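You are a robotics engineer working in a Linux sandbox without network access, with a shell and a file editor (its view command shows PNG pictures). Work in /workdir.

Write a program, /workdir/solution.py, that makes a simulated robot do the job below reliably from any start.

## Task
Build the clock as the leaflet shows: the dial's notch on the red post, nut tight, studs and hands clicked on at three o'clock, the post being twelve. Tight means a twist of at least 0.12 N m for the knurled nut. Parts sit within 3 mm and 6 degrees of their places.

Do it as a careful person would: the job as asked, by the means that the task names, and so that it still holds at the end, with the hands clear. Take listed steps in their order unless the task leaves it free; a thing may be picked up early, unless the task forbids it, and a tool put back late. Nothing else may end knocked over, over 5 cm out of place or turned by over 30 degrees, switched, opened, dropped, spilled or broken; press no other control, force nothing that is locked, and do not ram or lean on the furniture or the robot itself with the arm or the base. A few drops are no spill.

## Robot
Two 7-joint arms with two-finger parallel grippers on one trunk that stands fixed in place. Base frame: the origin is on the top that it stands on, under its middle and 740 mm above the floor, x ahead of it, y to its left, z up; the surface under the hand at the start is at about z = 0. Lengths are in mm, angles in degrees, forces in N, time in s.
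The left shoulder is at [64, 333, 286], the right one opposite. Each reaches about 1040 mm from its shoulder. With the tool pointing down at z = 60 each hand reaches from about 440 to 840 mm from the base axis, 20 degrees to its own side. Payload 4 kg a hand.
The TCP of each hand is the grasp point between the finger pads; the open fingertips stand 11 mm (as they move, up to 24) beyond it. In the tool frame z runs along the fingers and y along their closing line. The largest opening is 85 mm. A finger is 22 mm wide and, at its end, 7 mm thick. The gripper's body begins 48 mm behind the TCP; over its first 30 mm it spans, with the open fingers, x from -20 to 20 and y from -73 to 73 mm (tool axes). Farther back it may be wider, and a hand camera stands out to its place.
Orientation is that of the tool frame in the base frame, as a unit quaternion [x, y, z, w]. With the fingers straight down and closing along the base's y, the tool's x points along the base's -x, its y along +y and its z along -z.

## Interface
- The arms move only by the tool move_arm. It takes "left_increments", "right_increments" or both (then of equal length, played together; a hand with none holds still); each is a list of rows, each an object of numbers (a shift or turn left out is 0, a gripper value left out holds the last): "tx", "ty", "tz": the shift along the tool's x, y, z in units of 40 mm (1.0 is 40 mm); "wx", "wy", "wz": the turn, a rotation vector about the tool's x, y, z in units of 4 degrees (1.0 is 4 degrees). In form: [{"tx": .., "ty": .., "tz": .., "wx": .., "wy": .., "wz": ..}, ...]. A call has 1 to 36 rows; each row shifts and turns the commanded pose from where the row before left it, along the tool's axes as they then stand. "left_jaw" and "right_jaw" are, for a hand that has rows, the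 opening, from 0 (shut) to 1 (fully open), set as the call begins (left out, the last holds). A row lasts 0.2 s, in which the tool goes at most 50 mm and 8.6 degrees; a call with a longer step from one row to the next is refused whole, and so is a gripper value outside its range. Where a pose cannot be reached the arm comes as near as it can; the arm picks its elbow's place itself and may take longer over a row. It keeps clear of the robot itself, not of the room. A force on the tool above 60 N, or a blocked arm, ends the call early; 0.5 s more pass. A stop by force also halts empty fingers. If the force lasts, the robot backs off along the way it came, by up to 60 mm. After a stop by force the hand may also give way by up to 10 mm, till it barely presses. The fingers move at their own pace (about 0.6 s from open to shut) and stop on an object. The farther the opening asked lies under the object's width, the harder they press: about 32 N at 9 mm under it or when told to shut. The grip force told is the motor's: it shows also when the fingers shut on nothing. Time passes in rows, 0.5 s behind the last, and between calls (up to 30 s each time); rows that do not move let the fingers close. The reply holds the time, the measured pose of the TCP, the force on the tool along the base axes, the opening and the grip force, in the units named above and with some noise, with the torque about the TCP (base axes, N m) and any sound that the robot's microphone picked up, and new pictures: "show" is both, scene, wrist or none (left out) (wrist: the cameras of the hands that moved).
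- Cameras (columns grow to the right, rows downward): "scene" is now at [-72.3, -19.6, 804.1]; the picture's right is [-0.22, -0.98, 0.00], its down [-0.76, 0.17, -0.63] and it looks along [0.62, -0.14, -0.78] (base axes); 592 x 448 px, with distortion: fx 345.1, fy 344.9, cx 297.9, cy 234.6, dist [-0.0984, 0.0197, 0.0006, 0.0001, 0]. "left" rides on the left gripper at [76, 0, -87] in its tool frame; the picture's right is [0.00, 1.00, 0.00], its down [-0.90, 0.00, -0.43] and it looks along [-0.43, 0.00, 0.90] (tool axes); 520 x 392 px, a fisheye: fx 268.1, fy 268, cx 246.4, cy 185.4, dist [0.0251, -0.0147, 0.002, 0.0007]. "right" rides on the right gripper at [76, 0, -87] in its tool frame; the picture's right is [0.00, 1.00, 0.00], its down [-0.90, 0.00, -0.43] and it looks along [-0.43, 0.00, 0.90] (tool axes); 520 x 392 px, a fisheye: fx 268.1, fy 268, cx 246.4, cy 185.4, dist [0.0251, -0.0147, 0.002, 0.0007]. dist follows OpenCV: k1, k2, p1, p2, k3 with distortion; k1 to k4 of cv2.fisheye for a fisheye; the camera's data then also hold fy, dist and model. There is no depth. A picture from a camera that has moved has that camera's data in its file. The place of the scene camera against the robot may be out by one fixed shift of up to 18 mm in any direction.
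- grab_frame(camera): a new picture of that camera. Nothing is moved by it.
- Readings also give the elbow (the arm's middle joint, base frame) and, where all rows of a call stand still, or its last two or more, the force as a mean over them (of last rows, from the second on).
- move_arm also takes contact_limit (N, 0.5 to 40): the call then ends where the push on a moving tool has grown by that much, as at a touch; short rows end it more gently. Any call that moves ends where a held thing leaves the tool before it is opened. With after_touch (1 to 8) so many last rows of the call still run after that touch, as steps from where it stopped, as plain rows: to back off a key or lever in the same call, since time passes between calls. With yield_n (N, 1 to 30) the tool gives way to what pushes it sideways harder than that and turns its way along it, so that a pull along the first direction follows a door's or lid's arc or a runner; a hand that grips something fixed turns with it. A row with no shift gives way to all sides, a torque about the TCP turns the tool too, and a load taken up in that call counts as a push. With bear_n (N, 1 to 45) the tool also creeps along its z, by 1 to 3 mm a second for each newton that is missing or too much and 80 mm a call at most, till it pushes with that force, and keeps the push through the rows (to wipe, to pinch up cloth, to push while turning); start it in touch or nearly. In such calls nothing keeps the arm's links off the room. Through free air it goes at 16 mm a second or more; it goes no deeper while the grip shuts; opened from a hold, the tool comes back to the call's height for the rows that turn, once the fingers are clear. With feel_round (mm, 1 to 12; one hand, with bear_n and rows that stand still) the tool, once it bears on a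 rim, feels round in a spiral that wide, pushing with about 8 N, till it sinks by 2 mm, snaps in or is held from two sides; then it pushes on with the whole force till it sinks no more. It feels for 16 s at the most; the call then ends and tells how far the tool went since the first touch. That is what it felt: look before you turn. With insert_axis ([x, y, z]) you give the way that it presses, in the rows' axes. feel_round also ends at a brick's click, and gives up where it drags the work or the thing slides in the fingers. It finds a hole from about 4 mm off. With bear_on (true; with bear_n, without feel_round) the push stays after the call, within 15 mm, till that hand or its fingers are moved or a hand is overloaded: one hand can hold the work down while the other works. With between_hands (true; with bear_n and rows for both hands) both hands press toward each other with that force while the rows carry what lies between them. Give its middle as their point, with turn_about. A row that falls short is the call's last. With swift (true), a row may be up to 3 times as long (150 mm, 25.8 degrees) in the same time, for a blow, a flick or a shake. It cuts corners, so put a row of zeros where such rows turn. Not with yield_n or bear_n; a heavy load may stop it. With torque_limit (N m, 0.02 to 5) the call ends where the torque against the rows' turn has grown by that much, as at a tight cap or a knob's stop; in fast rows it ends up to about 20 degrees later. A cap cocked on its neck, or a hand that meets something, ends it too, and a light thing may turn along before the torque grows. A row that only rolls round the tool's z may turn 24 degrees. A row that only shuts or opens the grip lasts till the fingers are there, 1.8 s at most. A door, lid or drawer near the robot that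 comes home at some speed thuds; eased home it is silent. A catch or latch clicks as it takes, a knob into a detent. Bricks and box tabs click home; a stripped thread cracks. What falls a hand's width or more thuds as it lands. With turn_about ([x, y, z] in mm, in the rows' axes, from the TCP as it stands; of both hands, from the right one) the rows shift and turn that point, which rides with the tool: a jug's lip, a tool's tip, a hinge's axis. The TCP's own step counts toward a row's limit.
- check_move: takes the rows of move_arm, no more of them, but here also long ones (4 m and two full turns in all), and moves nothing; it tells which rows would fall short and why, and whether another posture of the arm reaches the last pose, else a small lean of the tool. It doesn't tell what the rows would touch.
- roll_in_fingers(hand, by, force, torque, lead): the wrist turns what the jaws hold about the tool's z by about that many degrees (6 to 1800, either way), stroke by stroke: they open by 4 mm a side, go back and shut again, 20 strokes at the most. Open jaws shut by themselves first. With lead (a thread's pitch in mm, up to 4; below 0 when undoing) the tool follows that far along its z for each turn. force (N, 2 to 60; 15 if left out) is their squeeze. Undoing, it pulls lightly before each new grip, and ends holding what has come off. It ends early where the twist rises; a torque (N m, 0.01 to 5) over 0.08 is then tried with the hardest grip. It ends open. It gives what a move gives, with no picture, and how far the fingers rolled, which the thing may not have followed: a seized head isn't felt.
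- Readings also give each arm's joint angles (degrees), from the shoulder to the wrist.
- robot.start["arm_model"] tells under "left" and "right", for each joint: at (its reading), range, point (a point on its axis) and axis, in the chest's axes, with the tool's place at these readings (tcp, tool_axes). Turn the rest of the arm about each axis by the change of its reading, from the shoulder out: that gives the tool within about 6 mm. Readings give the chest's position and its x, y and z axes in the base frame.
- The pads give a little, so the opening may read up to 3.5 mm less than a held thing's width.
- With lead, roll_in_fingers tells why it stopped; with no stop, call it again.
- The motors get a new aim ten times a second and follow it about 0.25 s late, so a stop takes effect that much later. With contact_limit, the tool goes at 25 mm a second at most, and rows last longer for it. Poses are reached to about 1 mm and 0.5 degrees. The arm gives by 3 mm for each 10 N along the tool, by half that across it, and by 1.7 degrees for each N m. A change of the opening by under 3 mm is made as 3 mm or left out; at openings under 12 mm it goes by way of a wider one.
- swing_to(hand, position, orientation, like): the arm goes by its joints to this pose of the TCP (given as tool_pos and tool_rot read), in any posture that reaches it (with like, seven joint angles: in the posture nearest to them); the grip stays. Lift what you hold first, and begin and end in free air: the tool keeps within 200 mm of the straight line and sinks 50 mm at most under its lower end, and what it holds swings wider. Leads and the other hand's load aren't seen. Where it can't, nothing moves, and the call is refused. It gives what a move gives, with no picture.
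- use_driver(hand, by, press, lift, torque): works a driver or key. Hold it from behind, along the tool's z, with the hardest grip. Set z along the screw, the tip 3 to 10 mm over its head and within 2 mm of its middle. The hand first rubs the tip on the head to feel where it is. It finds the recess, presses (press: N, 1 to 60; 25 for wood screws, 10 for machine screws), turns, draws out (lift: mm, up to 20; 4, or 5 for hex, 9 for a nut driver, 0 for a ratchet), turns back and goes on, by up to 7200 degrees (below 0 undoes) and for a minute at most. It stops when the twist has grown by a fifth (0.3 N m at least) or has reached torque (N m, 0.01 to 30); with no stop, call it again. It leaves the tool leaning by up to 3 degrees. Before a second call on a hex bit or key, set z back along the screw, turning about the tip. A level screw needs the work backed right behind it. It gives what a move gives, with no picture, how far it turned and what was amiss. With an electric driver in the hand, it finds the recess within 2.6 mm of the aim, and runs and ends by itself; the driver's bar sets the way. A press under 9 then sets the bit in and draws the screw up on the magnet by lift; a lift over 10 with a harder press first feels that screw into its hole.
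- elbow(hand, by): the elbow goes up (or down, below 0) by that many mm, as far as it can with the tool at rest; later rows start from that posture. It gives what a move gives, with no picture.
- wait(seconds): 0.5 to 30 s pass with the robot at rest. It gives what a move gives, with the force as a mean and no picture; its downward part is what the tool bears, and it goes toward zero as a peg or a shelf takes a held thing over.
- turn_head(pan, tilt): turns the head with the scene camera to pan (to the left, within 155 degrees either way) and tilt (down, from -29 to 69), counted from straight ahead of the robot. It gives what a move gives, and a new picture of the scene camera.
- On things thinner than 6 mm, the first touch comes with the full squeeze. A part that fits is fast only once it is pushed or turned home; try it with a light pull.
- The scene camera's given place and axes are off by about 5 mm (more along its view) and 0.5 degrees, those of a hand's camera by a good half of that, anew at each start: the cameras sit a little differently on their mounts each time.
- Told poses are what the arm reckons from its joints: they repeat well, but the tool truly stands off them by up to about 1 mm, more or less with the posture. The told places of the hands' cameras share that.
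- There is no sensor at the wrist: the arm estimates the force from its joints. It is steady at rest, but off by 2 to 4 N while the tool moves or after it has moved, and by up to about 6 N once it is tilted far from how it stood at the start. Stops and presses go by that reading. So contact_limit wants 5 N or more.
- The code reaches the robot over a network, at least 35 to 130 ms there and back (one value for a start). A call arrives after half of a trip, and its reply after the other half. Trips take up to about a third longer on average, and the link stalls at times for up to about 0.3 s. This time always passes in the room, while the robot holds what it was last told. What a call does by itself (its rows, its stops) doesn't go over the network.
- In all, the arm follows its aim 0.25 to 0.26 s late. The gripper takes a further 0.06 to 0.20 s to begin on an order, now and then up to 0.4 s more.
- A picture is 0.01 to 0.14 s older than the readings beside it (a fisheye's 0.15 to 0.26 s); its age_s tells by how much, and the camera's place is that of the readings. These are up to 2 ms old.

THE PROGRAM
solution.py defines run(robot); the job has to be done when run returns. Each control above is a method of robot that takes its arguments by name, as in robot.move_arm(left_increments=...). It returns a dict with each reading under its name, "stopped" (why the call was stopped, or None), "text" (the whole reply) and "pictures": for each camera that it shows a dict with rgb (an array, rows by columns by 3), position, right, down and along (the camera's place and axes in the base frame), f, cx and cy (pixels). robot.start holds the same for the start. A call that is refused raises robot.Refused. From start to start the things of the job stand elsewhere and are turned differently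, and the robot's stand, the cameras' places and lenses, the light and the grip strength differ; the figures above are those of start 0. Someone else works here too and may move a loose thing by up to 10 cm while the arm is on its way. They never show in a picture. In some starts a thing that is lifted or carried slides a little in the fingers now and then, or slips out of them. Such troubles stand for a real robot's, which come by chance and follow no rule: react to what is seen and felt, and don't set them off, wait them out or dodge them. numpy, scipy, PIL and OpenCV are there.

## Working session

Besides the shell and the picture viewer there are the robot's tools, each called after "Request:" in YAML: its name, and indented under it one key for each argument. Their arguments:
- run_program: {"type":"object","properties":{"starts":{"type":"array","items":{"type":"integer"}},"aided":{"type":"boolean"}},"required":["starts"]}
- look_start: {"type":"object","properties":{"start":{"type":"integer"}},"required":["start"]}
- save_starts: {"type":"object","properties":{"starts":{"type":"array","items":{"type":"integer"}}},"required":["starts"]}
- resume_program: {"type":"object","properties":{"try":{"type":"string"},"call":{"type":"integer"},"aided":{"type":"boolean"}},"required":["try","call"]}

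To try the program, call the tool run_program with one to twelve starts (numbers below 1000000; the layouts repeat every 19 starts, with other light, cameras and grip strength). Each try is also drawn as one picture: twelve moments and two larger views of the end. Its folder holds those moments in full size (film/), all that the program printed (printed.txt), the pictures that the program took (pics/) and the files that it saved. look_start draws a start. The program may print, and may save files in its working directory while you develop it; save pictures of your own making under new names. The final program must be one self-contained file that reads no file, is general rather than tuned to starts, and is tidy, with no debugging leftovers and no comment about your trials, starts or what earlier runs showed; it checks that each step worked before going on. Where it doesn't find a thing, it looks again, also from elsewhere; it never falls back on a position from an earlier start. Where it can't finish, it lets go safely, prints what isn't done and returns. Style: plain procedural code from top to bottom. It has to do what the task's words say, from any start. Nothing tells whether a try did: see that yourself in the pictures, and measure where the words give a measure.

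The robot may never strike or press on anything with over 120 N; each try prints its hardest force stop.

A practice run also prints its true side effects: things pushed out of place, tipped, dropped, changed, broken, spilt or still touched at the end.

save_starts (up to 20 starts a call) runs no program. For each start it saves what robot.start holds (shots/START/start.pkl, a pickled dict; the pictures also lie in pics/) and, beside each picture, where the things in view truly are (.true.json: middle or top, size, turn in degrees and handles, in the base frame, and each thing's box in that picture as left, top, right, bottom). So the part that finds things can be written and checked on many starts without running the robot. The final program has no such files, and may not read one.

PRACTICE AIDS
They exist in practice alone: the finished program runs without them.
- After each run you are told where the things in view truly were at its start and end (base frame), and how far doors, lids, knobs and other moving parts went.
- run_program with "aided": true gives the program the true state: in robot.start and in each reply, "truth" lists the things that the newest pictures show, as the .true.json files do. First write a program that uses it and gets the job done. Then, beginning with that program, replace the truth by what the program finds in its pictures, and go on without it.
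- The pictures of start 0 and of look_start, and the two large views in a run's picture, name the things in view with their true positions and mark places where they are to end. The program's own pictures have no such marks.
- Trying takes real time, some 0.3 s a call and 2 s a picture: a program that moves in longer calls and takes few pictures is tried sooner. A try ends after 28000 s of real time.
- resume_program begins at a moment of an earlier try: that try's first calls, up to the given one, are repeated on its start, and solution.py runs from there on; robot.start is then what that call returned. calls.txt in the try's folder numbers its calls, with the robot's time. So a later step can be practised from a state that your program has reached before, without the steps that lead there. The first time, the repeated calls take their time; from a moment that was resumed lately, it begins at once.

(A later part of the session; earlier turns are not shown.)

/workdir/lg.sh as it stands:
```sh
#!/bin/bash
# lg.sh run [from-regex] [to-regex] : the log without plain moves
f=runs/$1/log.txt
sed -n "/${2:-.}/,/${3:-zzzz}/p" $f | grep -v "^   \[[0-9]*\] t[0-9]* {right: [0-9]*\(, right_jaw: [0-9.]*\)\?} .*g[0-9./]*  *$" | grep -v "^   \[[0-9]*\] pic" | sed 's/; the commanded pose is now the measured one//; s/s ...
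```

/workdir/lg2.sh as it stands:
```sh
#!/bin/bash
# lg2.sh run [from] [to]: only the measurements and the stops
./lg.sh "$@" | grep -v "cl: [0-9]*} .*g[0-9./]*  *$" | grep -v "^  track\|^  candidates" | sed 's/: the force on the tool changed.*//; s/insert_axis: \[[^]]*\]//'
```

Request:
run_program:
  starts: [62,63,64,65,66,67,68,69,70,71,72,73]
  aided: true

```text
start 62: the program ran to its end; ended at 805 s after 456 calls; force stops 0; side effects: none; picture: runs/036_start62/film.png
truly, at the start (base frame, mm): clock jig middle [653.0, -436.0, 38.0], turned -129.0 degrees; clock movement middle [718.0, -252.0, 30.0], turned 122.0 degrees; rubber washer middle [592.0, -179.0, 17.0], turned 135.0 degrees; poured dial middle [843.0, -592.0, 39.0], turned 100.0 degrees; brass washer middle [557.0, -143.0, 17.0], turned 135.0 degrees; knurled nut middle [614.0, -288.0, 10.0], turned -87.0 degrees; hour stud middle [511.0, -260.0, 13.0], turned 140.0 degrees; hour stud middle [622.0, -151.0, 13.0], turned 108.0 degrees; hour stud middle [486.0, -226.0, 13.0], turned -39.0 degrees; hour stud middle [527.0, -118.0, 13.0], turned 17.0 degrees; hour hand middle [513.0, -315.0, 21.0], turned 135.0 degrees; minute hand middle [467.0, -348.0, 21.0], turned 45.0 degrees; leaflet middle [514.0, -680.0, 133.0], turned 138.0 degrees
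truly, at the end (base frame, mm): clock jig middle [653.0, -436.0, 38.0], turned -129.0 degrees; clock movement middle [649.0, -432.0, 60.0], turned 51.0 degrees; rubber washer middle [649.0, -433.0, 54.0], turned 13.0 degrees; poured dial middle [649.0, -433.0, 58.0], turned -129.0 degrees; brass washer middle [649.0, -433.0, 62.0], turned 1.0 degrees; knurled nut middle [649.0, -432.0, 66.0], turned -129.0 degrees; hour stud middle [605.0, -486.0, 62.0], turned 152.0 degrees; hour stud middle [702.0, -476.0, 62.0], turned -161.0 degrees; hour stud middle [692.0, -379.0, 62.0], turned 153.0 degrees; hour stud middle [595.0, -389.0, 62.0], turned -26.0 degrees; hour hand middle [640.0, -444.0, 74.0], turned -129.0 degrees; minute hand middle [668.0, -447.0, 81.0], turned -129.0 degrees; clock work board middle [700.0, -417.0, 18.0], turned 135.0 degrees; leaflet middle [514.0, -680.0, 133.0], turned 138.0 degrees
all done

start 63: the program ran to its end; ended at 815 s after 471 calls; force stops 0; side effects: none; picture: runs/036_start63/film.png
truly, at the start (base frame, mm): clock jig middle [639.0, -385.0, 38.0], turned 135.0 degrees; clock movement middle [621.0, -164.0, 30.0], turned -171.0 degrees; rubber washer middle [549.0, -127.0, 17.0], turned 135.0 degrees; poured dial middle [803.0, -538.0, 39.0], turned 100.0 degrees; brass washer middle [513.0, -92.0, 17.0], turned 135.0 degrees; knurled nut middle [522.0, -245.0, 10.0], turned -86.0 degrees; hour stud middle [535.0, -188.0, 13.0], turned 91.0 degrees; hour stud middle [424.0, -190.0, 13.0], turned -129.0 degrees; hour stud middle [520.0, -153.0, 13.0], turned 124.0 degrees; hour stud middle [398.0, -114.0, 13.0], turned -101.0 degrees; hour hand middle [470.0, -264.0, 21.0], turned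 135.0 degrees; minute hand middle [425.0, -297.0, 21.0], turned 45.0 degrees; leaflet middle [399.0, -553.0, 133.0], turned 135.0 degrees
truly, at the end (base frame, mm): clock jig middle [639.0, -385.0, 38.0], turned 135.0 degrees; clock movement middle [643.0, -380.0, 60.0], turned 45.0 degrees; rubber washer middle [642.0, -380.0, 54.0], turned 18.0 degrees; poured dial middle [643.0, -379.0, 58.0], turned 136.0 degrees; knurled nut middle [643.0, -380.0, 66.0], turned -151.0 degrees; hour stud middle [593.0, -332.0, 62.0], turned 10.0 degrees; hour stud middle [690.0, -330.0, 62.0], turned 48.0 degrees; hour stud middle [595.0, -430.0, 62.0], turned 129.0 degrees; hour stud middle [693.0, -427.0, 62.0], turned -29.0 degrees; hour hand middle [632.0, -370.0, 74.0], turned 137.0 degrees; minute hand middle [626.0, -398.0, 81.0], turned 136.0 degrees; clock work board middle [659.0, -365.0, 18.0], turned 135.0 degrees; leaflet middle [399.0, -553.0, 133.0], turned 135.0 degrees
all done

start 64: the program ran to its end; ended at 721 s after 412 calls; force stops 0; side effects: none; picture: runs/036_start64/film.png
truly, at the start (base frame, mm): clock jig middle [707.0, -455.0, 38.0], turned 134.0 degrees; clock movement middle [423.0, -214.0, 30.0], turned 50.0 degrees; rubber washer middle [623.0, -195.0, 17.0], turned 134.0 degrees; poured dial middle [869.0, -612.0, 39.0], turned 99.0 degrees; brass washer middle [589.0, -159.0, 17.0], turned 134.0 degrees; knurled nut middle [713.0, -301.0, 10.0], turned -158.0 degrees; hour stud middle [593.0, -272.0, 19.0], turned -46.0 degrees; hour stud middle [615.0, -151.0, 13.0], turned 163.0 degrees; hour stud middle [535.0, -247.0, 13.0], turned -64.0 degrees; hour stud middle [540.0, -105.0, 13.0], turned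 -38.0 degrees; hour hand middle [542.0, -331.0, 21.0], turned 134.0 degrees; minute hand middle [496.0, -362.0, 21.0], turned 44.0 degrees; leaflet middle [483.0, -651.0, 133.0], turned 140.0 degrees; clock work board middle [728.0, -435.0, 18.0], turned 134.0 degrees
truly, at the end (base frame, mm): clock jig middle [708.0, -455.0, 38.0], turned 134.0 degrees; clock movement middle [713.0, -451.0, 60.0], turned -136.0 degrees; rubber washer middle [713.0, -451.0, 54.0], turned 16.0 degrees; poured dial middle [713.0, -451.0, 58.0], turned 134.0 degrees; knurled nut middle [713.0, -451.0, 66.0], turned 104.0 degrees; hour stud middle [665.0, -401.0, 62.0], turned -129.0 degrees; hour stud middle [761.0, -500.0, 62.0], turned 75.0 degrees; hour stud middle [664.0, -499.0, 62.0], turned -60.0 degrees; hour stud middle [763.0, -403.0, 62.0], turned -55.0 degrees; hour hand middle [703.0, -440.0, 74.0], turned 133.0 degrees; minute hand middle [696.0, -468.0, 81.0], turned 134.0 degrees; clock work board middle [728.0, -435.0, 18.0], turned 134.0 degrees; leaflet middle [483.0, -651.0, 133.0], turned 140.0 degrees
all done

start 65: the program ran to its end; ended at 686 s after 366 calls; force stops 0; side effects: none; picture: runs/036_start65/film.png
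truly, at the start (base frame, mm): clock jig middle [680.0, -437.0, 38.0], turned 135.0 degrees; clock movement middle [393.0, -257.0, 30.0], turned 7.0 degrees; rubber washer middle [592.0, -178.0, 17.0], turned 135.0 degrees; poured dial middle [843.0, -592.0, 39.0], turned 100.0 degrees; brass washer middle [557.0, -143.0, 17.0], turned 135.0 degrees; knurled nut middle [614.0, -317.0, 10.0], turned -79.0 degrees; hour stud middle [652.0, -203.0, 13.0], turned -4.0 degrees; hour stud middle [530.0, -164.0, 13.0], turned 90.0 degrees; hour stud middle [549.0, -208.0, 13.0], turned 85.0 degrees; hour stud middle [494.0, -115.0, 13.0], turned 152.0 degrees; hour hand middle [513.0, -315.0, 21.0], turned 135.0 degrees; minute hand middle [467.0, -347.0, 21.0], turned 45.0 degrees; leaflet middle [509.0, -630.0, 133.0], turned 136.0 degrees; clock work board middle [700.0, -417.0, 18.0], turned 135.0 degrees
truly, at the end (base frame, mm): clock jig middle [680.0, -437.0, 38.0], turned 135.0 degrees; clock movement middle [684.0, -433.0, 60.0], turned -135.0 degrees; rubber washer middle [684.0, -434.0, 54.0], turned 6.0 degrees; poured dial middle [684.0, -434.0, 58.0], turned 135.0 degrees; knurled nut middle [684.0, -433.0, 66.0], turned -177.0 degrees; hour stud middle [635.0, -483.0, 62.0], turned 1.0 degrees; hour stud middle [734.0, -386.0, 62.0], turned -97.0 degrees; hour stud middle [733.0, -483.0, 62.0], turned 180.0 degrees; hour stud middle [636.0, -385.0, 62.0], turned 47.0 degrees; hour hand middle [674.0, -423.0, 74.0], turned 133.0 degrees; minute hand middle [667.0, -450.0, 81.0], turned 134.0 degrees; clock work board middle [700.0, -417.0, 18.0], turned 135.0 degrees; leaflet middle [509.0, -630.0, 133.0], turned 136.0 degrees
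all done

start 66: the simulator could not run this start; take another

start 67: the program ran to its end; ended at 630 s after 354 calls; force stops 0; side effects: none; picture: runs/036_start67/film.png
truly, at the start (base frame, mm): clock jig middle [604.0, -354.0, 38.0], turned 135.0 degrees; clock movement middle [336.0, -86.0, 30.0], turned 33.0 degrees; rubber washer middle [515.0, -96.0, 17.0], turned 135.0 degrees; poured dial middle [768.0, -508.0, 39.0], turned 100.0 degrees; brass washer middle [480.0, -61.0, 17.0], turned 135.0 degrees; knurled nut middle [520.0, -280.0, 10.0], turned 27.0 degrees; hour stud middle [505.0, -135.0, 13.0], turned -108.0 degrees; hour stud middle [421.0, -164.0, 13.0], turned -153.0 degrees; hour stud middle [497.0, -60.0, 13.0], turned -43.0 degrees; hour stud middle [453.0, -75.0, 13.0], turned 38.0 degrees; hour hand middle [437.0, -233.0, 21.0], turned 135.0 degrees; minute hand middle [391.0, -265.0, 21.0], turned 45.0 degrees; leaflet middle [375.0, -531.0, 133.0], turned 131.0 degrees; clock work board middle [624.0, -334.0, 18.0], turned 135.0 degrees
truly, at the end (base frame, mm): clock jig middle [604.0, -354.0, 38.0], turned 135.0 degrees; clock movement middle [609.0, -350.0, 60.0], turned -135.0 degrees; rubber washer middle [609.0, -351.0, 54.0], turned 24.0 degrees; poured dial middle [609.0, -350.0, 58.0], turned 135.0 degrees; brass washer middle [609.0, -350.0, 62.0], turned -4.0 degrees; knurled nut middle [609.0, -350.0, 66.0], turned 42.0 degrees; hour stud middle [658.0, -301.0, 62.0], turned 77.0 degrees; hour stud middle [561.0, -399.0, 62.0], turned -148.0 degrees; hour stud middle [658.0, -399.0, 62.0], turned 39.0 degrees; hour stud middle [560.0, -302.0, 62.0], turned -57.0 degrees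; hour hand middle [599.0, -340.0, 74.0], turned 136.0 degrees; minute hand middle [592.0, -367.0, 81.0], turned 135.0 degrees; clock work board middle [624.0, -334.0, 18.0], turned 135.0 degrees; leaflet middle [375.0, -531.0, 133.0], turned 131.0 degrees
all done

start 68: the program ran to its end; ended at 726 s after 404 calls; force stops 0; side effects: none; picture: runs/036_start68/film.png
truly, at the start (base frame, mm): clock jig middle [666.0, -414.0, 38.0], turned 135.0 degrees; clock movement middle [790.0, -312.0, 30.0], turned 176.0 degrees; rubber washer middle [581.0, -155.0, 17.0], turned 135.0 degrees; poured dial middle [828.0, -570.0, 39.0], turned 100.0 degrees; brass washer middle [546.0, -119.0, 17.0], turned 135.0 degrees; knurled nut middle [562.0, -262.0, 10.0], turned -60.0 degrees; hour stud middle [533.0, -269.0, 13.0], turned -50.0 degrees; hour stud middle [503.0, -237.0, 13.0], turned -11.0 degrees; hour stud middle [520.0, -125.0, 13.0], turned 20.0 degrees; hour stud middle [456.0, -209.0, 13.0], turned -128.0 degrees; hour hand middle [500.0, -291.0, 21.0], turned 135.0 degrees; minute hand middle [454.0, -323.0, 21.0], turned 45.0 degrees; leaflet middle [502.0, -636.0, 133.0], turned 130.0 degrees; clock work board middle [687.0, -394.0, 18.0], turned 135.0 degrees
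truly, at the end (base frame, mm): clock jig middle [667.0, -414.0, 38.0], turned 134.0 degrees; clock movement middle [671.0, -410.0, 60.0], turned -46.0 degrees; rubber washer middle [671.0, -410.0, 54.0], turned 6.0 degrees; poured dial middle [671.0, -410.0, 58.0], turned 135.0 degrees; knurled nut middle [671.0, -410.0, 66.0], turned -36.0 degrees; hour stud middle [719.0, -459.0, 62.0], turned 45.0 degrees; hour stud middle [622.0, -459.0, 62.0], turned -106.0 degrees; hour stud middle [622.0, -361.0, 62.0], turned -75.0 degrees; hour stud middle [720.0, -362.0, 62.0], turned 47.0 degrees; hour hand middle [661.0, -400.0, 74.0], turned 136.0 degrees; minute hand middle [654.0, -427.0, 81.0], turned 135.0 degrees; clock work board middle [687.0, -394.0, 18.0], turned 135.0 degrees; leaflet middle [502.0, -636.0, 133.0], turned 130.0 degrees
all done

start 69: the program ran to its end; ended at 997 s after 560 calls; force stops 0; side effects: none; picture: runs/036_start69/film.png
truly, at the start (base frame, mm): clock jig middle [614.0, -419.0, 38.0], turned 130.0 degrees; clock movement middle [661.0, -198.0, 30.0], turned -163.0 degrees; rubber washer middle [557.0, -143.0, 17.0], turned 135.0 degrees; poured dial middle [808.0, -556.0, 39.0], turned 100.0 degrees; brass washer middle [521.0, -108.0, 17.0], turned 135.0 degrees; knurled nut middle [555.0, -310.0, 10.0], turned 174.0 degrees; hour stud middle [595.0, -146.0, 13.0], turned -44.0 degrees; hour stud middle [440.0, -183.0, 13.0], turned -147.0 degrees; hour stud middle [518.0, -125.0, 12.0], turned 158.0 degrees; hour stud middle [397.0, -132.0, 13.0], turned 93.0 degrees; hour hand middle [477.0, -280.0, 21.0], turned 135.0 degrees; minute hand middle [432.0, -312.0, 21.0], turned 45.0 degrees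; leaflet middle [461.0, -617.0, 133.0], turned 141.0 degrees; clock work board middle [665.0, -382.0, 18.0], turned 135.0 degrees
truly, at the end (base frame, mm): clock jig middle [614.0, -420.0, 38.0], turned 130.0 degrees; clock movement middle [619.0, -415.0, 60.0], turned 40.0 degrees; rubber washer middle [619.0, -416.0, 54.0], turned 22.0 degrees; poured dial middle [619.0, -416.0, 58.0], turned 130.0 degrees; brass washer middle [619.0, -416.0, 62.0], turned 4.0 degrees; knurled nut middle [619.0, -415.0, 66.0], turned -176.0 degrees; hour stud middle [566.0, -460.0, 62.0], turned -58.0 degrees; hour stud middle [663.0, -469.0, 64.0], turned -87.0 degrees; hour stud middle [574.0, -363.0, 62.0], turned -149.0 degrees; hour stud middle [672.0, -371.0, 62.0], turned -107.0 degrees; hour hand middle [610.0, -404.0, 74.0], turned 129.0 degrees; minute hand middle [599.0, -429.0, 81.0], turned 127.0 degrees; clock work board middle [665.0, -382.0, 18.0], turned 135.0 degrees; leaflet middle [461.0, -617.0, 133.0], turned 141.0 degrees
all done

start 70: the program ran to its end; ended at 729 s after 388 calls; force stops 0; side effects: none; picture: runs/036_start70/film.png
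truly, at the start (base frame, mm): clock jig middle [609.0, -366.0, 38.0], turned 135.0 degrees; clock movement middle [543.0, -199.0, 30.0], turned 139.0 degrees; rubber washer middle [522.0, -108.0, 17.0], turned 135.0 degrees; poured dial middle [773.0, -521.0, 39.0], turned 100.0 degrees; brass washer middle [486.0, -72.0, 17.0], turned 135.0 degrees; knurled nut middle [492.0, -269.0, 10.0], turned -97.0 degrees; hour stud middle [445.0, -201.0, 13.0], turned -114.0 degrees; hour stud middle [467.0, -159.0, 19.0], turned -45.0 degrees; hour stud middle [429.0, -173.0, 13.0], turned 94.0 degrees; hour stud middle [338.0, -82.0, 7.0], turned 145.0 degrees; hour hand middle [442.0, -244.0, 21.0], turned 135.0 degrees; minute hand middle [396.0, -277.0, 21.0], turned 45.0 degrees; leaflet middle [379.0, -527.0, 133.0], turned 128.0 degrees
truly, at the end (base frame, mm): clock jig middle [609.0, -366.0, 38.0], turned 135.0 degrees; clock movement middle [613.0, -362.0, 60.0], turned -45.0 degrees; rubber washer middle [614.0, -362.0, 54.0], turned 27.0 degrees; poured dial middle [613.0, -362.0, 58.0], turned 135.0 degrees; brass washer middle [613.0, -362.0, 62.0], turned 22.0 degrees; knurled nut middle [613.0, -362.0, 66.0], turned -143.0 degrees; hour stud middle [662.0, -411.0, 62.0], turned -17.0 degrees; hour stud middle [565.0, -312.0, 62.0], turned -128.0 degrees; hour stud middle [564.0, -410.0, 62.0], turned 100.0 degrees; hour stud middle [663.0, -313.0, 62.0], turned -38.0 degrees; hour hand middle [603.0, -351.0, 74.0], turned 135.0 degrees; minute hand middle [596.0, -378.0, 81.0], turned 135.0 degrees; clock work board middle [630.0, -346.0, 18.0], turned 135.0 degrees; leaflet middle [379.0, -527.0, 133.0], turned 128.0 degrees
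all done

start 71: the program ran to its end; ended at 740 s after 422 calls; force stops 0; side effects: none; picture: runs/036_start71/film.png
truly, at the start (base frame, mm): clock jig middle [726.0, -394.0, 38.0], turned -46.0 degrees; clock movement middle [377.0, -269.0, 30.0], turned 80.0 degrees; rubber washer middle [592.0, -178.0, 17.0], turned 135.0 degrees; poured dial middle [843.0, -592.0, 39.0], turned 100.0 degrees; brass washer middle [557.0, -143.0, 17.0], turned 135.0 degrees; knurled nut middle [575.0, -319.0, 10.0], turned -28.0 degrees; hour stud middle [607.0, -242.0, 13.0], turned -14.0 degrees; hour stud middle [481.0, -213.0, 13.0], turned 24.0 degrees; hour stud middle [521.0, -167.0, 13.0], turned -43.0 degrees; hour stud middle [436.0, -174.0, 13.0], turned -73.0 degrees; hour hand middle [513.0, -315.0, 21.0], turned 135.0 degrees; minute hand middle [467.0, -347.0, 21.0], turned 45.0 degrees; leaflet middle [441.0, -559.0, 133.0], turned 133.0 degrees; clock work board middle [700.0, -417.0, 18.0], turned 135.0 degrees
truly, at the end (base frame, mm): clock jig middle [727.0, -394.0, 38.0], turned -46.0 degrees; clock movement middle [722.0, -398.0, 60.0], turned 44.0 degrees; rubber washer middle [722.0, -399.0, 54.0], turned 18.0 degrees; poured dial middle [722.0, -399.0, 58.0], turned -46.0 degrees; brass washer middle [722.0, -399.0, 62.0], turned 40.0 degrees; knurled nut middle [722.0, -398.0, 66.0], turned -76.0 degrees; hour stud middle [674.0, -349.0, 62.0], turned -101.0 degrees; hour stud middle [771.0, -350.0, 62.0], turned 16.0 degrees; hour stud middle [673.0, -447.0, 62.0], turned -55.0 degrees; hour stud middle [770.0, -448.0, 62.0], turned -123.0 degrees; hour hand middle [732.0, -409.0, 74.0], turned -46.0 degrees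; minute hand middle [739.0, -381.0, 81.0], turned -45.0 degrees; clock work board middle [700.0, -417.0, 18.0], turned 135.0 degrees; leaflet middle [441.0, -559.0, 133.0], turned 133.0 degrees
all done

start 72: the program ran to its end; ended at 686 s after 355 calls; force stops 0; side effects: none; picture: runs/036_start72/film.png
truly, at the start (base frame, mm): clock jig middle [550.0, -377.0, 38.0], turned 44.0 degrees; clock movement middle [600.0, -150.0, 30.0], turned 116.0 degrees; rubber washer middle [522.0, -108.0, 17.0], turned 135.0 degrees; poured dial middle [773.0, -521.0, 39.0], turned 100.0 degrees; brass washer middle [486.0, -72.0, 17.0], turned 135.0 degrees; knurled nut middle [491.0, -259.0, 10.0], turned 66.0 degrees; hour stud middle [520.0, -166.0, 13.0], turned -153.0 degrees; hour stud middle [474.0, -121.0, 13.0], turned 58.0 degrees; hour stud middle [439.0, -167.0, 13.0], turned 31.0 degrees; hour stud middle [460.0, -59.0, 13.0], turned 149.0 degrees; hour hand middle [442.0, -244.0, 21.0], turned 135.0 degrees; minute hand middle [396.0, -277.0, 21.0], turned 45.0 degrees; leaflet middle [382.0, -505.0, 133.0], turned 132.0 degrees; clock work board middle [629.0, -346.0, 18.0], turned 135.0 degrees
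truly, at the end (base frame, mm): clock jig middle [550.0, -376.0, 38.0], turned 44.0 degrees; clock movement middle [553.0, -381.0, 60.0], turned -136.0 degrees; rubber washer middle [553.0, -380.0, 54.0], turned 5.0 degrees; poured dial middle [553.0, -380.0, 58.0], turned 44.0 degrees; brass washer middle [553.0, -381.0, 62.0], turned 10.0 degrees; knurled nut middle [553.0, -381.0, 66.0], turned 55.0 degrees; hour stud middle [601.0, -430.0, 62.0], turned -58.0 degrees; hour stud middle [503.0, -428.0, 62.0], turned 53.0 degrees; hour stud middle [505.0, -330.0, 62.0], turned -56.0 degrees; hour stud middle [603.0, -332.0, 62.0], turned 28.0 degrees; hour hand middle [564.0, -371.0, 74.0], turned 43.0 degrees; minute hand middle [536.0, -364.0, 81.0], turned 45.0 degrees; clock work board middle [630.0, -346.0, 18.0], turned 135.0 degrees; leaflet middle [382.0, -505.0, 133.0], turned 132.0 degrees
all done

start 73: the program ran to its end; ended at 666 s after 364 calls; force stops 0; side effects: none; picture: runs/036_start73/film.png
truly, at the start (base frame, mm): clock jig middle [645.0, -472.0, 38.0], turned 135.0 degrees; clock movement middle [629.0, -284.0, 30.0], turned -125.0 degrees; rubber washer middle [557.0, -214.0, 17.0], turned 135.0 degrees; poured dial middle [808.0, -627.0, 39.0], turned 100.0 degrees; brass washer middle [522.0, -178.0, 17.0], turned 135.0 degrees; knurled nut middle [568.0, -381.0, 10.0], turned -86.0 degrees; hour stud middle [479.0, -307.0, 13.0], turned 129.0 degrees; hour stud middle [438.0, -272.0, 13.0], turned -115.0 degrees; hour stud middle [477.0, -240.0, 19.0], turned -45.0 degrees; hour stud middle [361.0, -201.0, 7.0], turned 47.0 degrees; hour hand middle [477.0, -351.0, 21.0], turned 135.0 degrees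; minute hand middle [432.0, -383.0, 21.0], turned 45.0 degrees; leaflet middle [441.0, -664.0, 133.0], turned 127.0 degrees; clock work board middle [665.0, -452.0, 18.0], turned 135.0 degrees
truly, at the end (base frame, mm): clock jig middle [645.0, -473.0, 38.0], turned 135.0 degrees; clock movement middle [649.0, -469.0, 60.0], turned 45.0 degrees; rubber washer middle [649.0, -469.0, 54.0], turned 173.0 degrees; poured dial middle [649.0, -468.0, 58.0], turned 136.0 degrees; brass washer middle [649.0, -469.0, 62.0], turned 175.0 degrees; knurled nut middle [649.0, -469.0, 66.0], turned -81.0 degrees; hour stud middle [601.0, -518.0, 62.0], turned 146.0 degrees; hour stud middle [698.0, -516.0, 62.0], turned -18.0 degrees; hour stud middle [697.0, -419.0, 62.0], turned 142.0 degrees; hour stud middle [599.0, -420.0, 62.0], turned -47.0 degrees; hour hand middle [639.0, -459.0, 74.0], turned 136.0 degrees; minute hand middle [632.0, -486.0, 81.0], turned 136.0 degrees; clock work board middle [665.0, -452.0, 18.0], turned 135.0 degrees; leaflet middle [441.0, -664.0, 133.0], turned 127.0 degrees
all done
```

```bash
cd /workdir; W=200 ./lg2.sh 036_start69 "mark nut" "mark studs" | grep -v "last look\|in hand" | cut -c1-210 | head -90
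```

```text
== mark nut call 193
  found stud [ 594.84 -146.54   10.75    0.  ] 0.875
  grasp {'lean': 0, 'yaw': 230.0, 'offset': [0.0, 0.0, 25.8], 'tips': 1.5, 'entry': [-0.0, -0.0, 0.0], 'squeeze': 9, 'room': 7.3, 'opening': 22} -130.00000000000003
   [215] t467 {right: 2, cl: 5} p[566.4, -460.7, 89.5] e[0.1 0.4 1.5] F[0.3, -1.7, 0.2] g11.9/33.7 STOP2
  lowered to [-0.19  0.44  3.8 ]
   [216] t485 {right: 4, bear_n: 9, feel_round: 2.5, } p[566.8, -460.6, 86.7] e[ 0.4  0.1 -2.8] F[-0.1, 0.7, 6.5] g11.9
  felt to [0.21 0.54 1.  ]
   [219] t488 {right: 2} p[566.3, -460.3, 85.6] e[-0.5  0.3  6.4] F[-4.2, 2.6, 18.3] g11.9/33.5  {'heard': 'snap'}
  pushed to [-0.29  0.84 -0.1 ] [-4.2  2.6 18.3] True
  found pin-up stud [ 440.04 -183.78    4.6     0.  ] 0.6964285714285714
  grasp {'lean': 0, 'yaw': 230.0, 'offset': [-7.0, 0.0, 25.8], 'tips': 1.5, 'entry': [-0.0, -0.0, 0.0], 'squeeze': 9, 'room': 4.5, 'opening': 22} -130.00000000000003
  found pin-up stud [ 440.13 -185.74    4.07    0.  ] 0.7142857142857143
  grasp {'lean': 0, 'yaw': 230.0, 'offset': [-7.0, 0.0, 25.8], 'tips': 1.5, 'entry': [-0.0, -0.0, 0.0], 'squeeze': 9, 'room': 5.8, 'opening': 22} -130.00000000000003
  found pin-up stud [ 440.09 -185.55    4.41    0.  ] 0.6964285714285714
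  grasp {'lean': 0, 'yaw': 230.0, 'offset': [-7.0, 0.0, 25.8], 'tips': 1.5, 'entry': [-0.0, -0.0, 0.0], 'squeeze': 9, 'room': 5.7, 'opening': 22} -130.00000000000003
  free spot 12.40175593891594 [ 130. -110.   13.] -393.6707731438843
   [254] t528 {right: 33} p[609.4, -198.8, 140.9] e[-38.3  -4.   77.7] F[-1.9, -1.3, 0.2] g2.4/0.0 STOP13: the held thing left the tool {'heard': 'thud'}
  found pin-up stud [ 585.7  -152.39    6.3     0.  ] 0.75
  grasp {'lean': 0, 'yaw': 230.0, 'offset': [-7.0, -0.0, 25.8], 'tips': 1.5, 'entry': [-0.0, -0.0, 0.0], 'squeeze': 9, 'room': 3.9, 'opening': 22} -130.00000000000003
   [274] t558 {right: 6} p[545.9, -204.5, 170.6] e[0.9 0.1 0.6] F[0.9, -1.3, 0.3] g2.4/0.0 STOP6: the held thing left the tool 
  free spot 13.000681921713479 [ 130. -110.   13.] -393.6707731438843
  found stud [ 539.87 -194.23    7.67    0.  ] 0.5357142857142857
  grasp {'lean': 0, 'yaw': 230.0, 'offset': [-3.0, -0.0, 25.8], 'tips': 1.5, 'entry': [-0.0, -0.0, 0.0], 'squeeze': 9, 'room': 4.8, 'opening': 22} -130.00000000000003
  lowered to [-0.51  0.09  1.69]
  pushed to [ 0.49 -0.01 -0.01] [-8.1  1.  22.6] False
  pressed to [ 6.42 -0.09  3.05] [-7.7  0.9 45.8] False
  found lying stud [ 663.28 -469.58   59.51  329.63] 0.532258064516129
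  grasp {'lean': 0, 'yaw': 0.0, 'offset': [-7.0, -0.0, 25.8], 'tips': 1.5, 'entry': [0.0, -0.0, 0.0], 'squeeze': 9, 'room': 39.1, 'opening': 22} -30.373165783137118
  lowered to [-0.02  0.3   2.29]
  stood at [-0.02  0.3   2.29]
  found pin-up stud [ 571.93 -362.06   61.6     0.  ] 0.5535714285714286
  grasp {'lean': 0, 'yaw': 150.0, 'offset': [-7.0, -0.0, 25.8], 'tips': 1.5, 'entry': [-0.0, 0.0, 0.0], 'squeeze': 9, 'room': 43.2, 'opening': 22} -210.0
  free spot 12.487901990582642 [ 130. -110.   13.] -393.6707731438843
  found lying stud [ 650.06 -209.25    4.63   99.44] 0.7096774193548387
  grasp {'lean': 0, 'yaw': 0.0, 'offset': [-7.0, 0.0, 25.8], 'tips': 1.5, 'entry': [-0.0, 0.0, 0.0], 'squeeze': 9, 'room': 50.0, 'opening': 22} -260.5561695744376
   [389] t729 {right: 3, cl: 5} p[571.8, -345.7, 78.9] e[0.1 0.1 3.4] F[0.0, -0.2, -2.7] g11.6/29.4 STOP3
  lowered to [0.55 0.22 5.06]
   [390] t747 {right: 4, bear_n: 9, feel_round: 2.5, } p[570.3, -344.2, 74.3] e[-1.5  1.5 -4.6] F[-6.7, -0.8, 2.4] g11.6/29
  felt to [-0.95  1.72  0.46]
  stood at [-0.95  1.72  0.46]
  found stud [ 575.11 -362.85   61.03    0.  ] 0.7678571428571429
  grasp {'lean': 0, 'yaw': 150.0, 'offset': [0.0, 0.0, 25.8], 'tips': 1.5, 'entry': [-0.0, 0.0, 0.0], 'squeeze': 9, 'room': 46.7, 'opening': 22} -210.0
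  lowered to [0.08 0.18 1.9 ]
   [418] t784 {right: 2} p[663.7, -469.5, 85.3] e[ 0.8  0.  14.6] F[-6.4, -2.0, 21.8] g11.6/34.1  {'heard': 'snap'}
  pushed to [ 0.78 -0.32 -1.2 ] [-6.4 -2.  21.8] True
   [419] t787 {right: 3, right_jaw: 0.24} p[663.6, -469.5, 85.9] e[ 0.7  0.  15.2] F[0.2, -1.3, -0.3] g19.7/0.1  {'heard': 'pop'}
  found stud [ 397.17 -132.93   10.17    0.  ] 0.9107142857142857
  grasp {'lean': 0, 'yaw': 240.0, 'offset': [0.0, 0.0, 25.8], 'tips': 1.5, 'entry': [-0.0, -0.0, 0.0], 'squeeze': 9, 'room': 19.9, 'opening': 22} -120.00000000000003
  lowered to [-0.33  0.12  1.2 ]
   [448] t824 {right: 2} p[672.4, -372.0, 85.8] e[ 0.9 -0.2 12.6] F[-6.1, 0.5, 20.4] g11.6/30.2  {'heard': 'snap'}
  pushed to [ 0.87 -0.48 -0.6 ] [-6.1  0.5 20.4] True
  found lying stud [ 517.86 -127.47    5.48   69.56] 0.6129032258064516
  grasp {'lean': 0, 'yaw': 0.0, 'offset': [-8.0, 0.0, 25.8], 'tips': 1.5, 'entry': [0.0, 0.0, 0.0], 'squeeze': 9, 'room': 2.0, 'opening': 22} 69.55566802470622
   [469] t859 {right: 2, cl: 5} p[571.3, -344.8, 79.5] e[0.4 1.  2.8] F[0.1, -0.1, -3.2] g11.6/29.2 STOP2
  lowered to [0.18 0.86 5.12]
   [470] t871 {right: 4, bear_n: 9, feel_round: 2.5, } p[570.1, -345.5, 74.7] e[-1.2 -0.7 -4.8] F[-1.9, -0.3, -2.2] g11.6/2
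  felt to [-1.02  0.16  0.32]
  stood at [-1.02  0.16  0.32]
  found stud [ 575.24 -363.64   61.72    0.  ] 0.8214285714285714
  grasp {'lean': 0, 'yaw': 150.0, 'offset': [0.0, 0.0, 25.8], 'tips': 1.5, 'entry': [-0.0, 0.0, 0.0], 'squeeze': 9, 'room': 46.0, 'opening': 22} -210.0
  lowered to [-0.38  0.41  2.2 ]
   [496] t900 {right: 2} p[575.1, -363.5, 85.4] e[0.4 0.1 8.5] F[-8.0, 0.0, 16.9] g11.6/33.8  {'heard': 'snap'}
  pushed to [ 0.32  0.11 -1.5 ] [-8.   0.  16.9] True
== mark studs call 498
```

```bash
cd /workdir; grep -ho "'heard': '[^']*'" runs/0[23]*/log.txt | sort | uniq -c; grep -n "pop" runs/0[123]*/log.txt | cut -c1-200; grep -n "^   \[41[0-9]\]\|^   \[30[0-9]\]\|^   \[31[0-9]\]" runs/036_start69/log.txt | cut -c1-180;  grep -A25 "^\[418\]" runs/036_start69/texts.txt | grep -v "left_\|chest\|head"
```

```text
      1 'heard': 'pop'
    145 'heard': 'snap'
      9 'heard': 'thud'
runs/036_start69/log.txt:540:   [419] t787 {right: 3, right_jaw: 0.24} p[663.6, -469.5, 85.9] e[ 0.7  0.  15.2] F[0.2, -1.3, -0.3] g19.7/0.1  {'heard': 'pop'}
391:   [300] pic 77 right ['bring_over', 'fetch']
393:   [301] t600 {right: 1} p[661.7, -466.6, 104.3] e[ 0.3  0.2 -0.4] F[0.5, 0.3, -1.3] g12.7/33.9  
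394:   [302] t601 {right: 3, cl: 5} p[661.8, -466.5, 98.9] e[ 0.6  0.4 -0.1] F[1.0, 0.4, 0.2] g12.7/33.2  
395:   [303] t602 {right: 3, cl: 5} p[660.9, -466.8, 93.5] e[-0.1  0.3 -0.4] F[1.3, -0.1, 0.7] g12.7/33.4  
396:   [304] t604 {right: 2, cl: 5} p[660.9, -466.7, 88.4] e[-0.3  0.4 -0.6] F[0.6, -0.4, 0.3] g12.7/33.4  
398:   [305] t604 {right: 2} p[661.2, -466.6, 87.1] e[-0.   0.5  0.6] F[0.1, -0.4, 1.5] g12.7/33.4  
399:   [306] t606 {right: 2} p[661.2, -466.6, 87.1] e[-0.   0.5  3.1] F[-1.3, -0.2, 5.0] g12.7/32.8  
400:   [307] t606 {right: 2} p[661.3, -466.6, 87.1] e[0.1 0.5 5.6] F[-3.2, 0.1, 9.8] g12.7/33.3  
401:   [308] t607 {right: 2} p[661.4, -466.6, 87.0] e[0.2 0.5 8. ] F[-4.2, 0.4, 12.5] g12.7/33.3  
402:   [309] t608 {right: 2} p[661.5, -466.6, 87.0] e[ 0.3  0.5 10.5] F[-6.1, 0.8, 17.0] g12.7/33.4  
403:   [310] t609 {right: 2} p[661.7, -466.6, 86.9] e[ 0.5  0.5 12.9] F[-7.0, 1.0, 19.5] g12.7/33.3  
404:   [311] t610 {right: 2} p[661.9, -466.8, 86.7] e[ 0.7  0.3 15.2] F[-8.1, 1.0, 22.6] g13.2/33.7  
406:   [312] t612 {right: 3, right_jaw: 0.24} p[661.6, -466.8, 86.3] e[ 0.4  0.3 14.8] F[0.6, -0.1, -1.4] g19.7/0.0  
407:   [313] t614 {right: 8} p[661.3, -466.7, 114.7] e[ 0.1  0.4 -0.3] F[-0.4, -1.0, -1.0] g19.7/0.0  
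408:   [314] t616 {right: 3, right_jaw: 0.0} p[662.8, -468.9, 114.7] e[-0.5  0.1 -0.3] F[0.4, -1.1, -1.0] g0.0/31.0  
409:   [315] t616 {right: 1} p[663.7, -469.4, 114.8] e[ 0.4 -0.4 -0.2] F[0.1, -1.3, -0.9] g0.0/31.5  
410:   [316] t617 {right: 2, cl: 6} p[663.3, -468.6, 112.2] e[ 0.3  0.1 -0. ] F[-0.8, -1.9, 0.1] g0.0/31.0  
411:   [317] t620 {right: 8, cl: 6} p[665.1, -468.8, 97.7] e[2.1 0.1 4.6] F[-0.6, -0.6, 3.9] g0.0/31.4  
412:   [318] t620 {right: 2} p[665.6, -468.9, 97.4] e[2.6 0.  6.8] F[0.7, -0.8, 7.6] g0.0/31.2  
413:   [319] t622 {right: 2} p[667.7, -468.8, 96.8] e[4.7 0.1 8.7] F[2.4, -1.0, 9.2] g0.0/28.2  
529:   [410] t776 {right: 3, cl: 5} p[662.1, -469.2, 93.1] e[-0.5  0.3  0. ] F[-0.6, -1.2, 1.1] g11.6/34.1  
530:   [411] t777 {right: 2, cl: 5} p[663.0, -469.0, 88.4] e[0.1 0.5 0.2] F[0.7, -2.8, 1.1] g11.6/34.2  
532:   [412] t778 {right: 2} p[663.0, -468.9, 86.3] e[0.1 0.6 0.6] F[0.2, -2.3, 1.8] g11.6/34.0  
533:   [413] t779 {right: 2} p[663.3, -468.9, 85.9] e[0.4 0.6 2.7] F[-0.3, -2.4, 4.6] g11.6/33.9  
534:   [414] t780 {right: 2} p[663.4, -469.0, 85.8] e[0.5 0.5 5.1] F[-2.0, -2.3, 8.0] g11.6/34.3  
535:   [415] t781 {right: 2} p[663.5, -469.5, 85.7] e[0.6 0.  7.5] F[-3.6, -1.6, 12.3] g11.6/34.2  
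536:   [416] t782 {right: 2} p[663.5, -469.5, 85.7] e[ 0.6  0.  10. ] F[-3.5, -2.3, 14.6] g11.6/34.1  
537:   [417] t783 {right: 2} p[663.6, -469.5, 85.6] e[ 0.7  0.  12.4] F[-5.2, -2.0, 19.2] g11.6/33.6  
538:   [418] t784 {right: 2} p[663.7, -469.5, 85.3] e[ 0.8  0.  14.6] F[-6.4, -2.0, 21.8] g11.6/34.1  {'heard': 'snap'}
540:   [419] t787 {right: 3, right_jaw: 0.24} p[663.6, -469.5, 85.9] e[ 0.7  0.  15.2] F[0.2, -1.3, -0.3] g19.7/0.1  {'heard': 'pop'}
[418] t: 784.2
right_tool_pos: [663.7, -469.5, 85.3]
right_tool_rot: [0.426, 0.905, 0.0, 0.002]
right_ft_force: [-6.4, -2.0, 21.8]
right_ft_torque: [0.3, 0.03, 0.11]
right_finger_gap: 11.6
right_grip_force: 34.1
right_joint angles: [-27.7, 58.3, -34.6, 62.4, 31.6, 67.7, 124.3]
right_elbow: [371.9, -500.9, 510.1]
right joints allow a turn about the tool's z of: [340.0, -60.0]
heard: snap
[419] t: 786.6
```

```bash
cd /workdir; sed -n '/^   \[222\]/,/^   \[276\]/p' runs/036_start69/log.txt | grep -v "pic \|candidates" | cut -c1-150 | grep -v "cl: 6" ; grep "^pic 6[0-9]" runs/036_start69/truth.txt | sed 's/; /\n/g' | grep "pic\|stud" | grep -v "62.0\]" | cut -c1-70 | tr '\n' ' ' | sed 's/pic/\npic/g; s/hour stud//g' | cut -c1-250
```

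```text
   [222] t494 {right: 11, right_jaw: 1.0} p[510.7, -188.3, 185.7] e[ 4.6 -1.3 -4.3] F[-0.9, -1.7, 0.1] g85.3/0.0  
   [224] t496 {right: 7, right_jaw: 1.0} p[388.8, -238.1, 84.6] e[-0.6  0.5 -0.4] F[-0.6, -0.3, 1.9] g85.3/0.1  
   [226] t498 {right: 4} p[442.1, -182.8, 84.7] e[ 1.1  0.  -0.3] F[-0.9, -1.5, 0.0] g85.3/0.0  
  found pin-up stud [ 440.04 -183.78    4.6     0.  ] 0.6964285714285714
  grasp {'lean': 0, 'yaw': 230.0, 'offset': [-7.0, 0.0, 25.8], 'tips': 1.5, 'entry': [-0.0, -0.0, 0.0], 'squeeze': 9, 'room': 4.5, 'opening': 22} -130
   [228] t499 {right: 4, right_jaw: 0.26} p[444.2, -178.3, 64.0] e[-0.3  0.1  0.2] F[0.4, -1.0, 0.1] g21.9/0.1  
  last look [ 0.17 -1.03  0.    0.    0.    0.  ] 0.37037037037037035
   [230] t500 {right: 1} p[444.6, -178.6, 46.1] e[-0.   0.3  0.3] F[0.9, -0.1, 2.3] g21.9/0.1  
   [233] t504 {right: 3, right_jaw: 0.04} p[444.7, -179.5, 31.6] e[ 0.  -0.8  0. ] F[0.7, -1.3, 0.4] g11.9/26.4  
   [234] t506 {right: 5} p[444.5, -179.0, 66.4] e[-0.2 -0.3  0.8] F[-1.0, -0.4, -0.1] g11.9/0.0  
   [235] t508 {right: 7, right_jaw: 1.0} p[390.2, -242.1, 85.4] e[-0.6 -0.5  0.4] F[0.9, -1.9, -0.2] g85.3/0.2  
   [237] t509 {right: 4} p[440.8, -184.0, 84.9] e[ 0.8 -0.2 -0.1] F[-1.5, -1.3, -0.5] g85.3/0.0  
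  found pin-up stud [ 440.13 -185.74    4.07    0.  ] 0.7142857142857143
  grasp {'lean': 0, 'yaw': 230.0, 'offset': [-7.0, 0.0, 25.8], 'tips': 1.5, 'entry': [-0.0, -0.0, 0.0], 'squeeze': 9, 'room': 5.8, 'opening': 22} -130
   [239] t511 {right: 4, right_jaw: 0.26} p[444.8, -180.4, 64.3] e[ 0.2 -0.   0.5] F[-0.5, 0.3, 1.9] g21.9/0.0  
  last look [0.75 0.16 0.   0.   0.   0.  ] 0.32142857142857145
   [241] t513 {right: 7, right_jaw: 1.0} p[389.9, -243.2, 84.8] e[-0.6  0.1 -0.2] F[0.8, -1.2, 0.3] g85.3/0.1  
   [243] t514 {right: 4} p[440.8, -185.4, 85.1] e[0.7 0.3 0.1] F[-0.7, -0.5, -0.9] g85.3/0.0  
  found pin-up stud [ 440.09 -185.55    4.41    0.  ] 0.6964285714285714
  grasp {'lean': 0, 'yaw': 230.0, 'offset': [-7.0, 0.0, 25.8], 'tips': 1.5, 'entry': [-0.0, -0.0, 0.0], 'squeeze': 9, 'room': 5.7, 'opening': 22} -130
   [245] t516 {right: 4, right_jaw: 0.26} p[444.6, -181.0, 63.8] e[ 0.  -0.8  0. ] F[-0.4, -1.1, 0.0] g21.9/0.0  
  last look [0.51 0.75 0.   0.   0.   0.  ] 0.35714285714285715
   [247] t517 {right: 1} p[444.9, -179.3, 45.4] e[ 0.1  0.5 -0.4] F[-0.4, -1.4, 0.6] g21.9/0.0  
   [250] t521 {right: 3, right_jaw: 0.04} p[445.2, -180.2, 31.9] e[0.3 0.2 0.3] F[-0.7, 0.6, -1.3] g11.9/31.5  
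   [251] t522 {right: 5} p[444.7, -180.0, 65.8] e[-0.2  0.4  0.2] F[0.3, -2.4, -1.3] g11.9/30.9  
   [252] t524 {right: 7} p[545.3, -204.6, 170.5] e[0.3 0.  0.5] F[-0.9, -0.3, -1.0] g11.9/31.3  
  free spot 12.40175593891594 [ 130. -110.   13.] -393.6707731438843
   [254] t528 {right: 33} p[609.4, -198.8, 140.9] e[-38.3  -4.   77.7] F[-1.9, -1.3, 0.2] g2.4/0.0 stopped in row 13 (right hand): the held thing left
   [255] t530 {right: 10} p[647.3, -195.0, 40.3] e[-0.4 -0.2 -0.4] F[-1.2, -0.6, -4.4] g2.4/0.1  
   [256] t532 {right: 3, cl: 5} p[647.7, -194.7, 34.4] e[-0.2 -0.1  0.4] F[-0.8, 0.1, -2.8] g2.4/0.0  
   [257] t533 {right: 3, cl: 5} p[648.0, -194.6, 26.8] e[0.1 0.1 0.1] F[-0.5, -0.1, -3.3] g2.4/0.0  
   [258] t534 {right: 3, right_jaw: 0.19} p[648.0, -194.6, 26.7] e[0.1 0.1 0. ] F[-0.3, 0.2, -3.1] g16.5/0.0  
   [259] t536 {right: 3, right_jaw: 0.26} p[648.0, -194.6, 26.6] e[ 0.1  0.1 -0.1] F[-0.6, 0.0, -3.2] g22.4/0.0  
   [260] t537 {right: 5} p[647.6, -194.6, 56.4] e[-0.3  0.1 -0.3] F[-0.6, 0.4, -4.7] g22.4/0.1  
   [261] t544 {right: 33, right_jaw: 1.0} p[609.7, -199.3, 189.1] e[ 0.3 -0.5 -0.9] F[0.3, 0.7, -1.9] g85.3/0.1  
   [263] t546 {right: 6, right_jaw: 1.0} p[535.0, -209.9, 85.3] e[-0.9  0.3  0.3] F[-0.7, -0.8, -0.1] g85.3/0.2  
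   [265] t548 {right: 4} p[586.5, -152.9, 85.1] e[0.3 0.3 0.1] F[0.2, -1.6, -0.3] g85.3/0.0  
  found pin-up stud [ 585.7  -152.39    6.3     0.  ] 0.75
  grasp {'lean': 0, 'yaw': 230.0, 'offset': [-7.0, -0.0, 25.8], 'tips': 1.5, 'entry': [-0.0, -0.0, 0.0], 'squeeze': 9, 'room': 3.9, 'opening': 22} -13
   [267] t550 {right: 4, right_jaw: 0.26} p[590.4, -147.3, 63.9] e[ 0.2 -0.3  0.1] F[1.1, -1.6, -1.2] g21.9/0.1  
  last look [0.19 0.66 0.   0.   0.   0.  ] 0.5
   [269] t550 {right: 1} p[590.1, -147.2, 46.5] e[-0.2 -0.5  0.7] F[-0.4, -1.1, -1.5] g21.9/0.1  
   [272] t554 {right: 3, right_jaw: 0.04} p[591.0, -146.3, 30.9] e[ 0.7  0.1 -0.7] F[-0.7, -1.5, 1.5] g11.9/31.5  
   [273] t556 {right: 5} p[590.3, -146.4, 65.7] e[-0.   0.   0.1] F[0.1, 0.3, -1.4] g11.9/31.0  
   [274] t558 {right: 6} p[545.9, -204.5, 170.6] e[0.9 0.1 0.6] F[0.9, -1.3, 0.3] g2.4/0.0 stopped in row 6 (right hand): the held thing left the tool
  free spot 13.000681921713479 [ 130. -110.   13.] -393.6707731438843
   [276] t565 {right: 33} p[647.2, -195.9, 63.2] e[-0.7  0.2 -0.4] F[-0.5, 1.4, -3.5] g2.4/0.0  

pic 60: clock jig [614.0, -419.0, 38.0] y130.0 t0  [440.0, -185.0, 13.0] y-128.0 t180  [518.0, -125.0, 12.0] y159.0 t90  [397.0, -132.0, 13.0] y93.0 t0 
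pic 61: clock jig [614.0, -419.0, 38.0] y130.0 t0  [440.0, -185.0, 13.0] y-128.0 t180  [518.0, -125.0, 12.0] y159.0 t90  [397.0, -132.0, 13.0] y93.0 t0 
pic 62: clock jig [614.0, -419.0, 38.0] y130.0 t0  [440.0, -185.0, 13.0] y-128.0 t180  [518.0, -125.0, 12.0] y159.0 t90  [397.0, -132.0, 13.0] y93.0 t0 
pic 63: clock jig [614.0, -419.0, 38.0] y130.0 t0  [440.0, -185.0, 13.0] y-128.0 t180  [518.0, -125.0, 12.0] y159.0 t90  [397.0, -132.0, 13.0] y93.0 t0 
pic 64: clock jig [614.0, -419.0, 38.0] y130.0 t0  [440.0, -185.0, 13.0] y-128.0 t180  [518.0, -125.0, 12.0] y159.0 t90  [397.0, -132.0, 13.0] y93.0 t0 
pic 65: clock jig [614.0, -419.0, 38.0] y130.0 t0  [440.0, -185.0, 13.0] y-128.0 t180  [518.0, -125.0, 12.0] y159.0 t90  [397.0, -132.0, 13.0] y93.0 t0 
pic 66: clock jig [614.0, -419.0, 38.0] y130.0 t0  [540.0, -210.0, 151.0] y-133.0 t179  [518.0, -125.0, 12.0] y159.0 t90  [397.0, -132.0, 13.0] y93.0 t0 
pic 67: clock jig [614.0, -419.0, 38.0] y130.0 t0  [586.0, -152.0, 13.0] y168.0 t180  [518.0, -125.0, 12.0] y159.0 t90  [397.0, -132.0, 13.0] y93.0 t0 
pic 68: clock jig [614.0, -419.0, 38.0] y130.0 t0  [586.0, -152.0, 13.0] y168.0 t180  [518.0, -125.0, 12.0] y159.0 t90  [397.0, -132.0, 13.0] y93.0 t0 
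pic 69: clock jig [614.0, -419.0, 38.0] y130.0 t0  [586.0, -152.0, 13.0] y168.0 t180  [518.0, -125.0, 12.0] y159.0 t90  [397.0, -132.0, 13.0] y93.0 t0 
```

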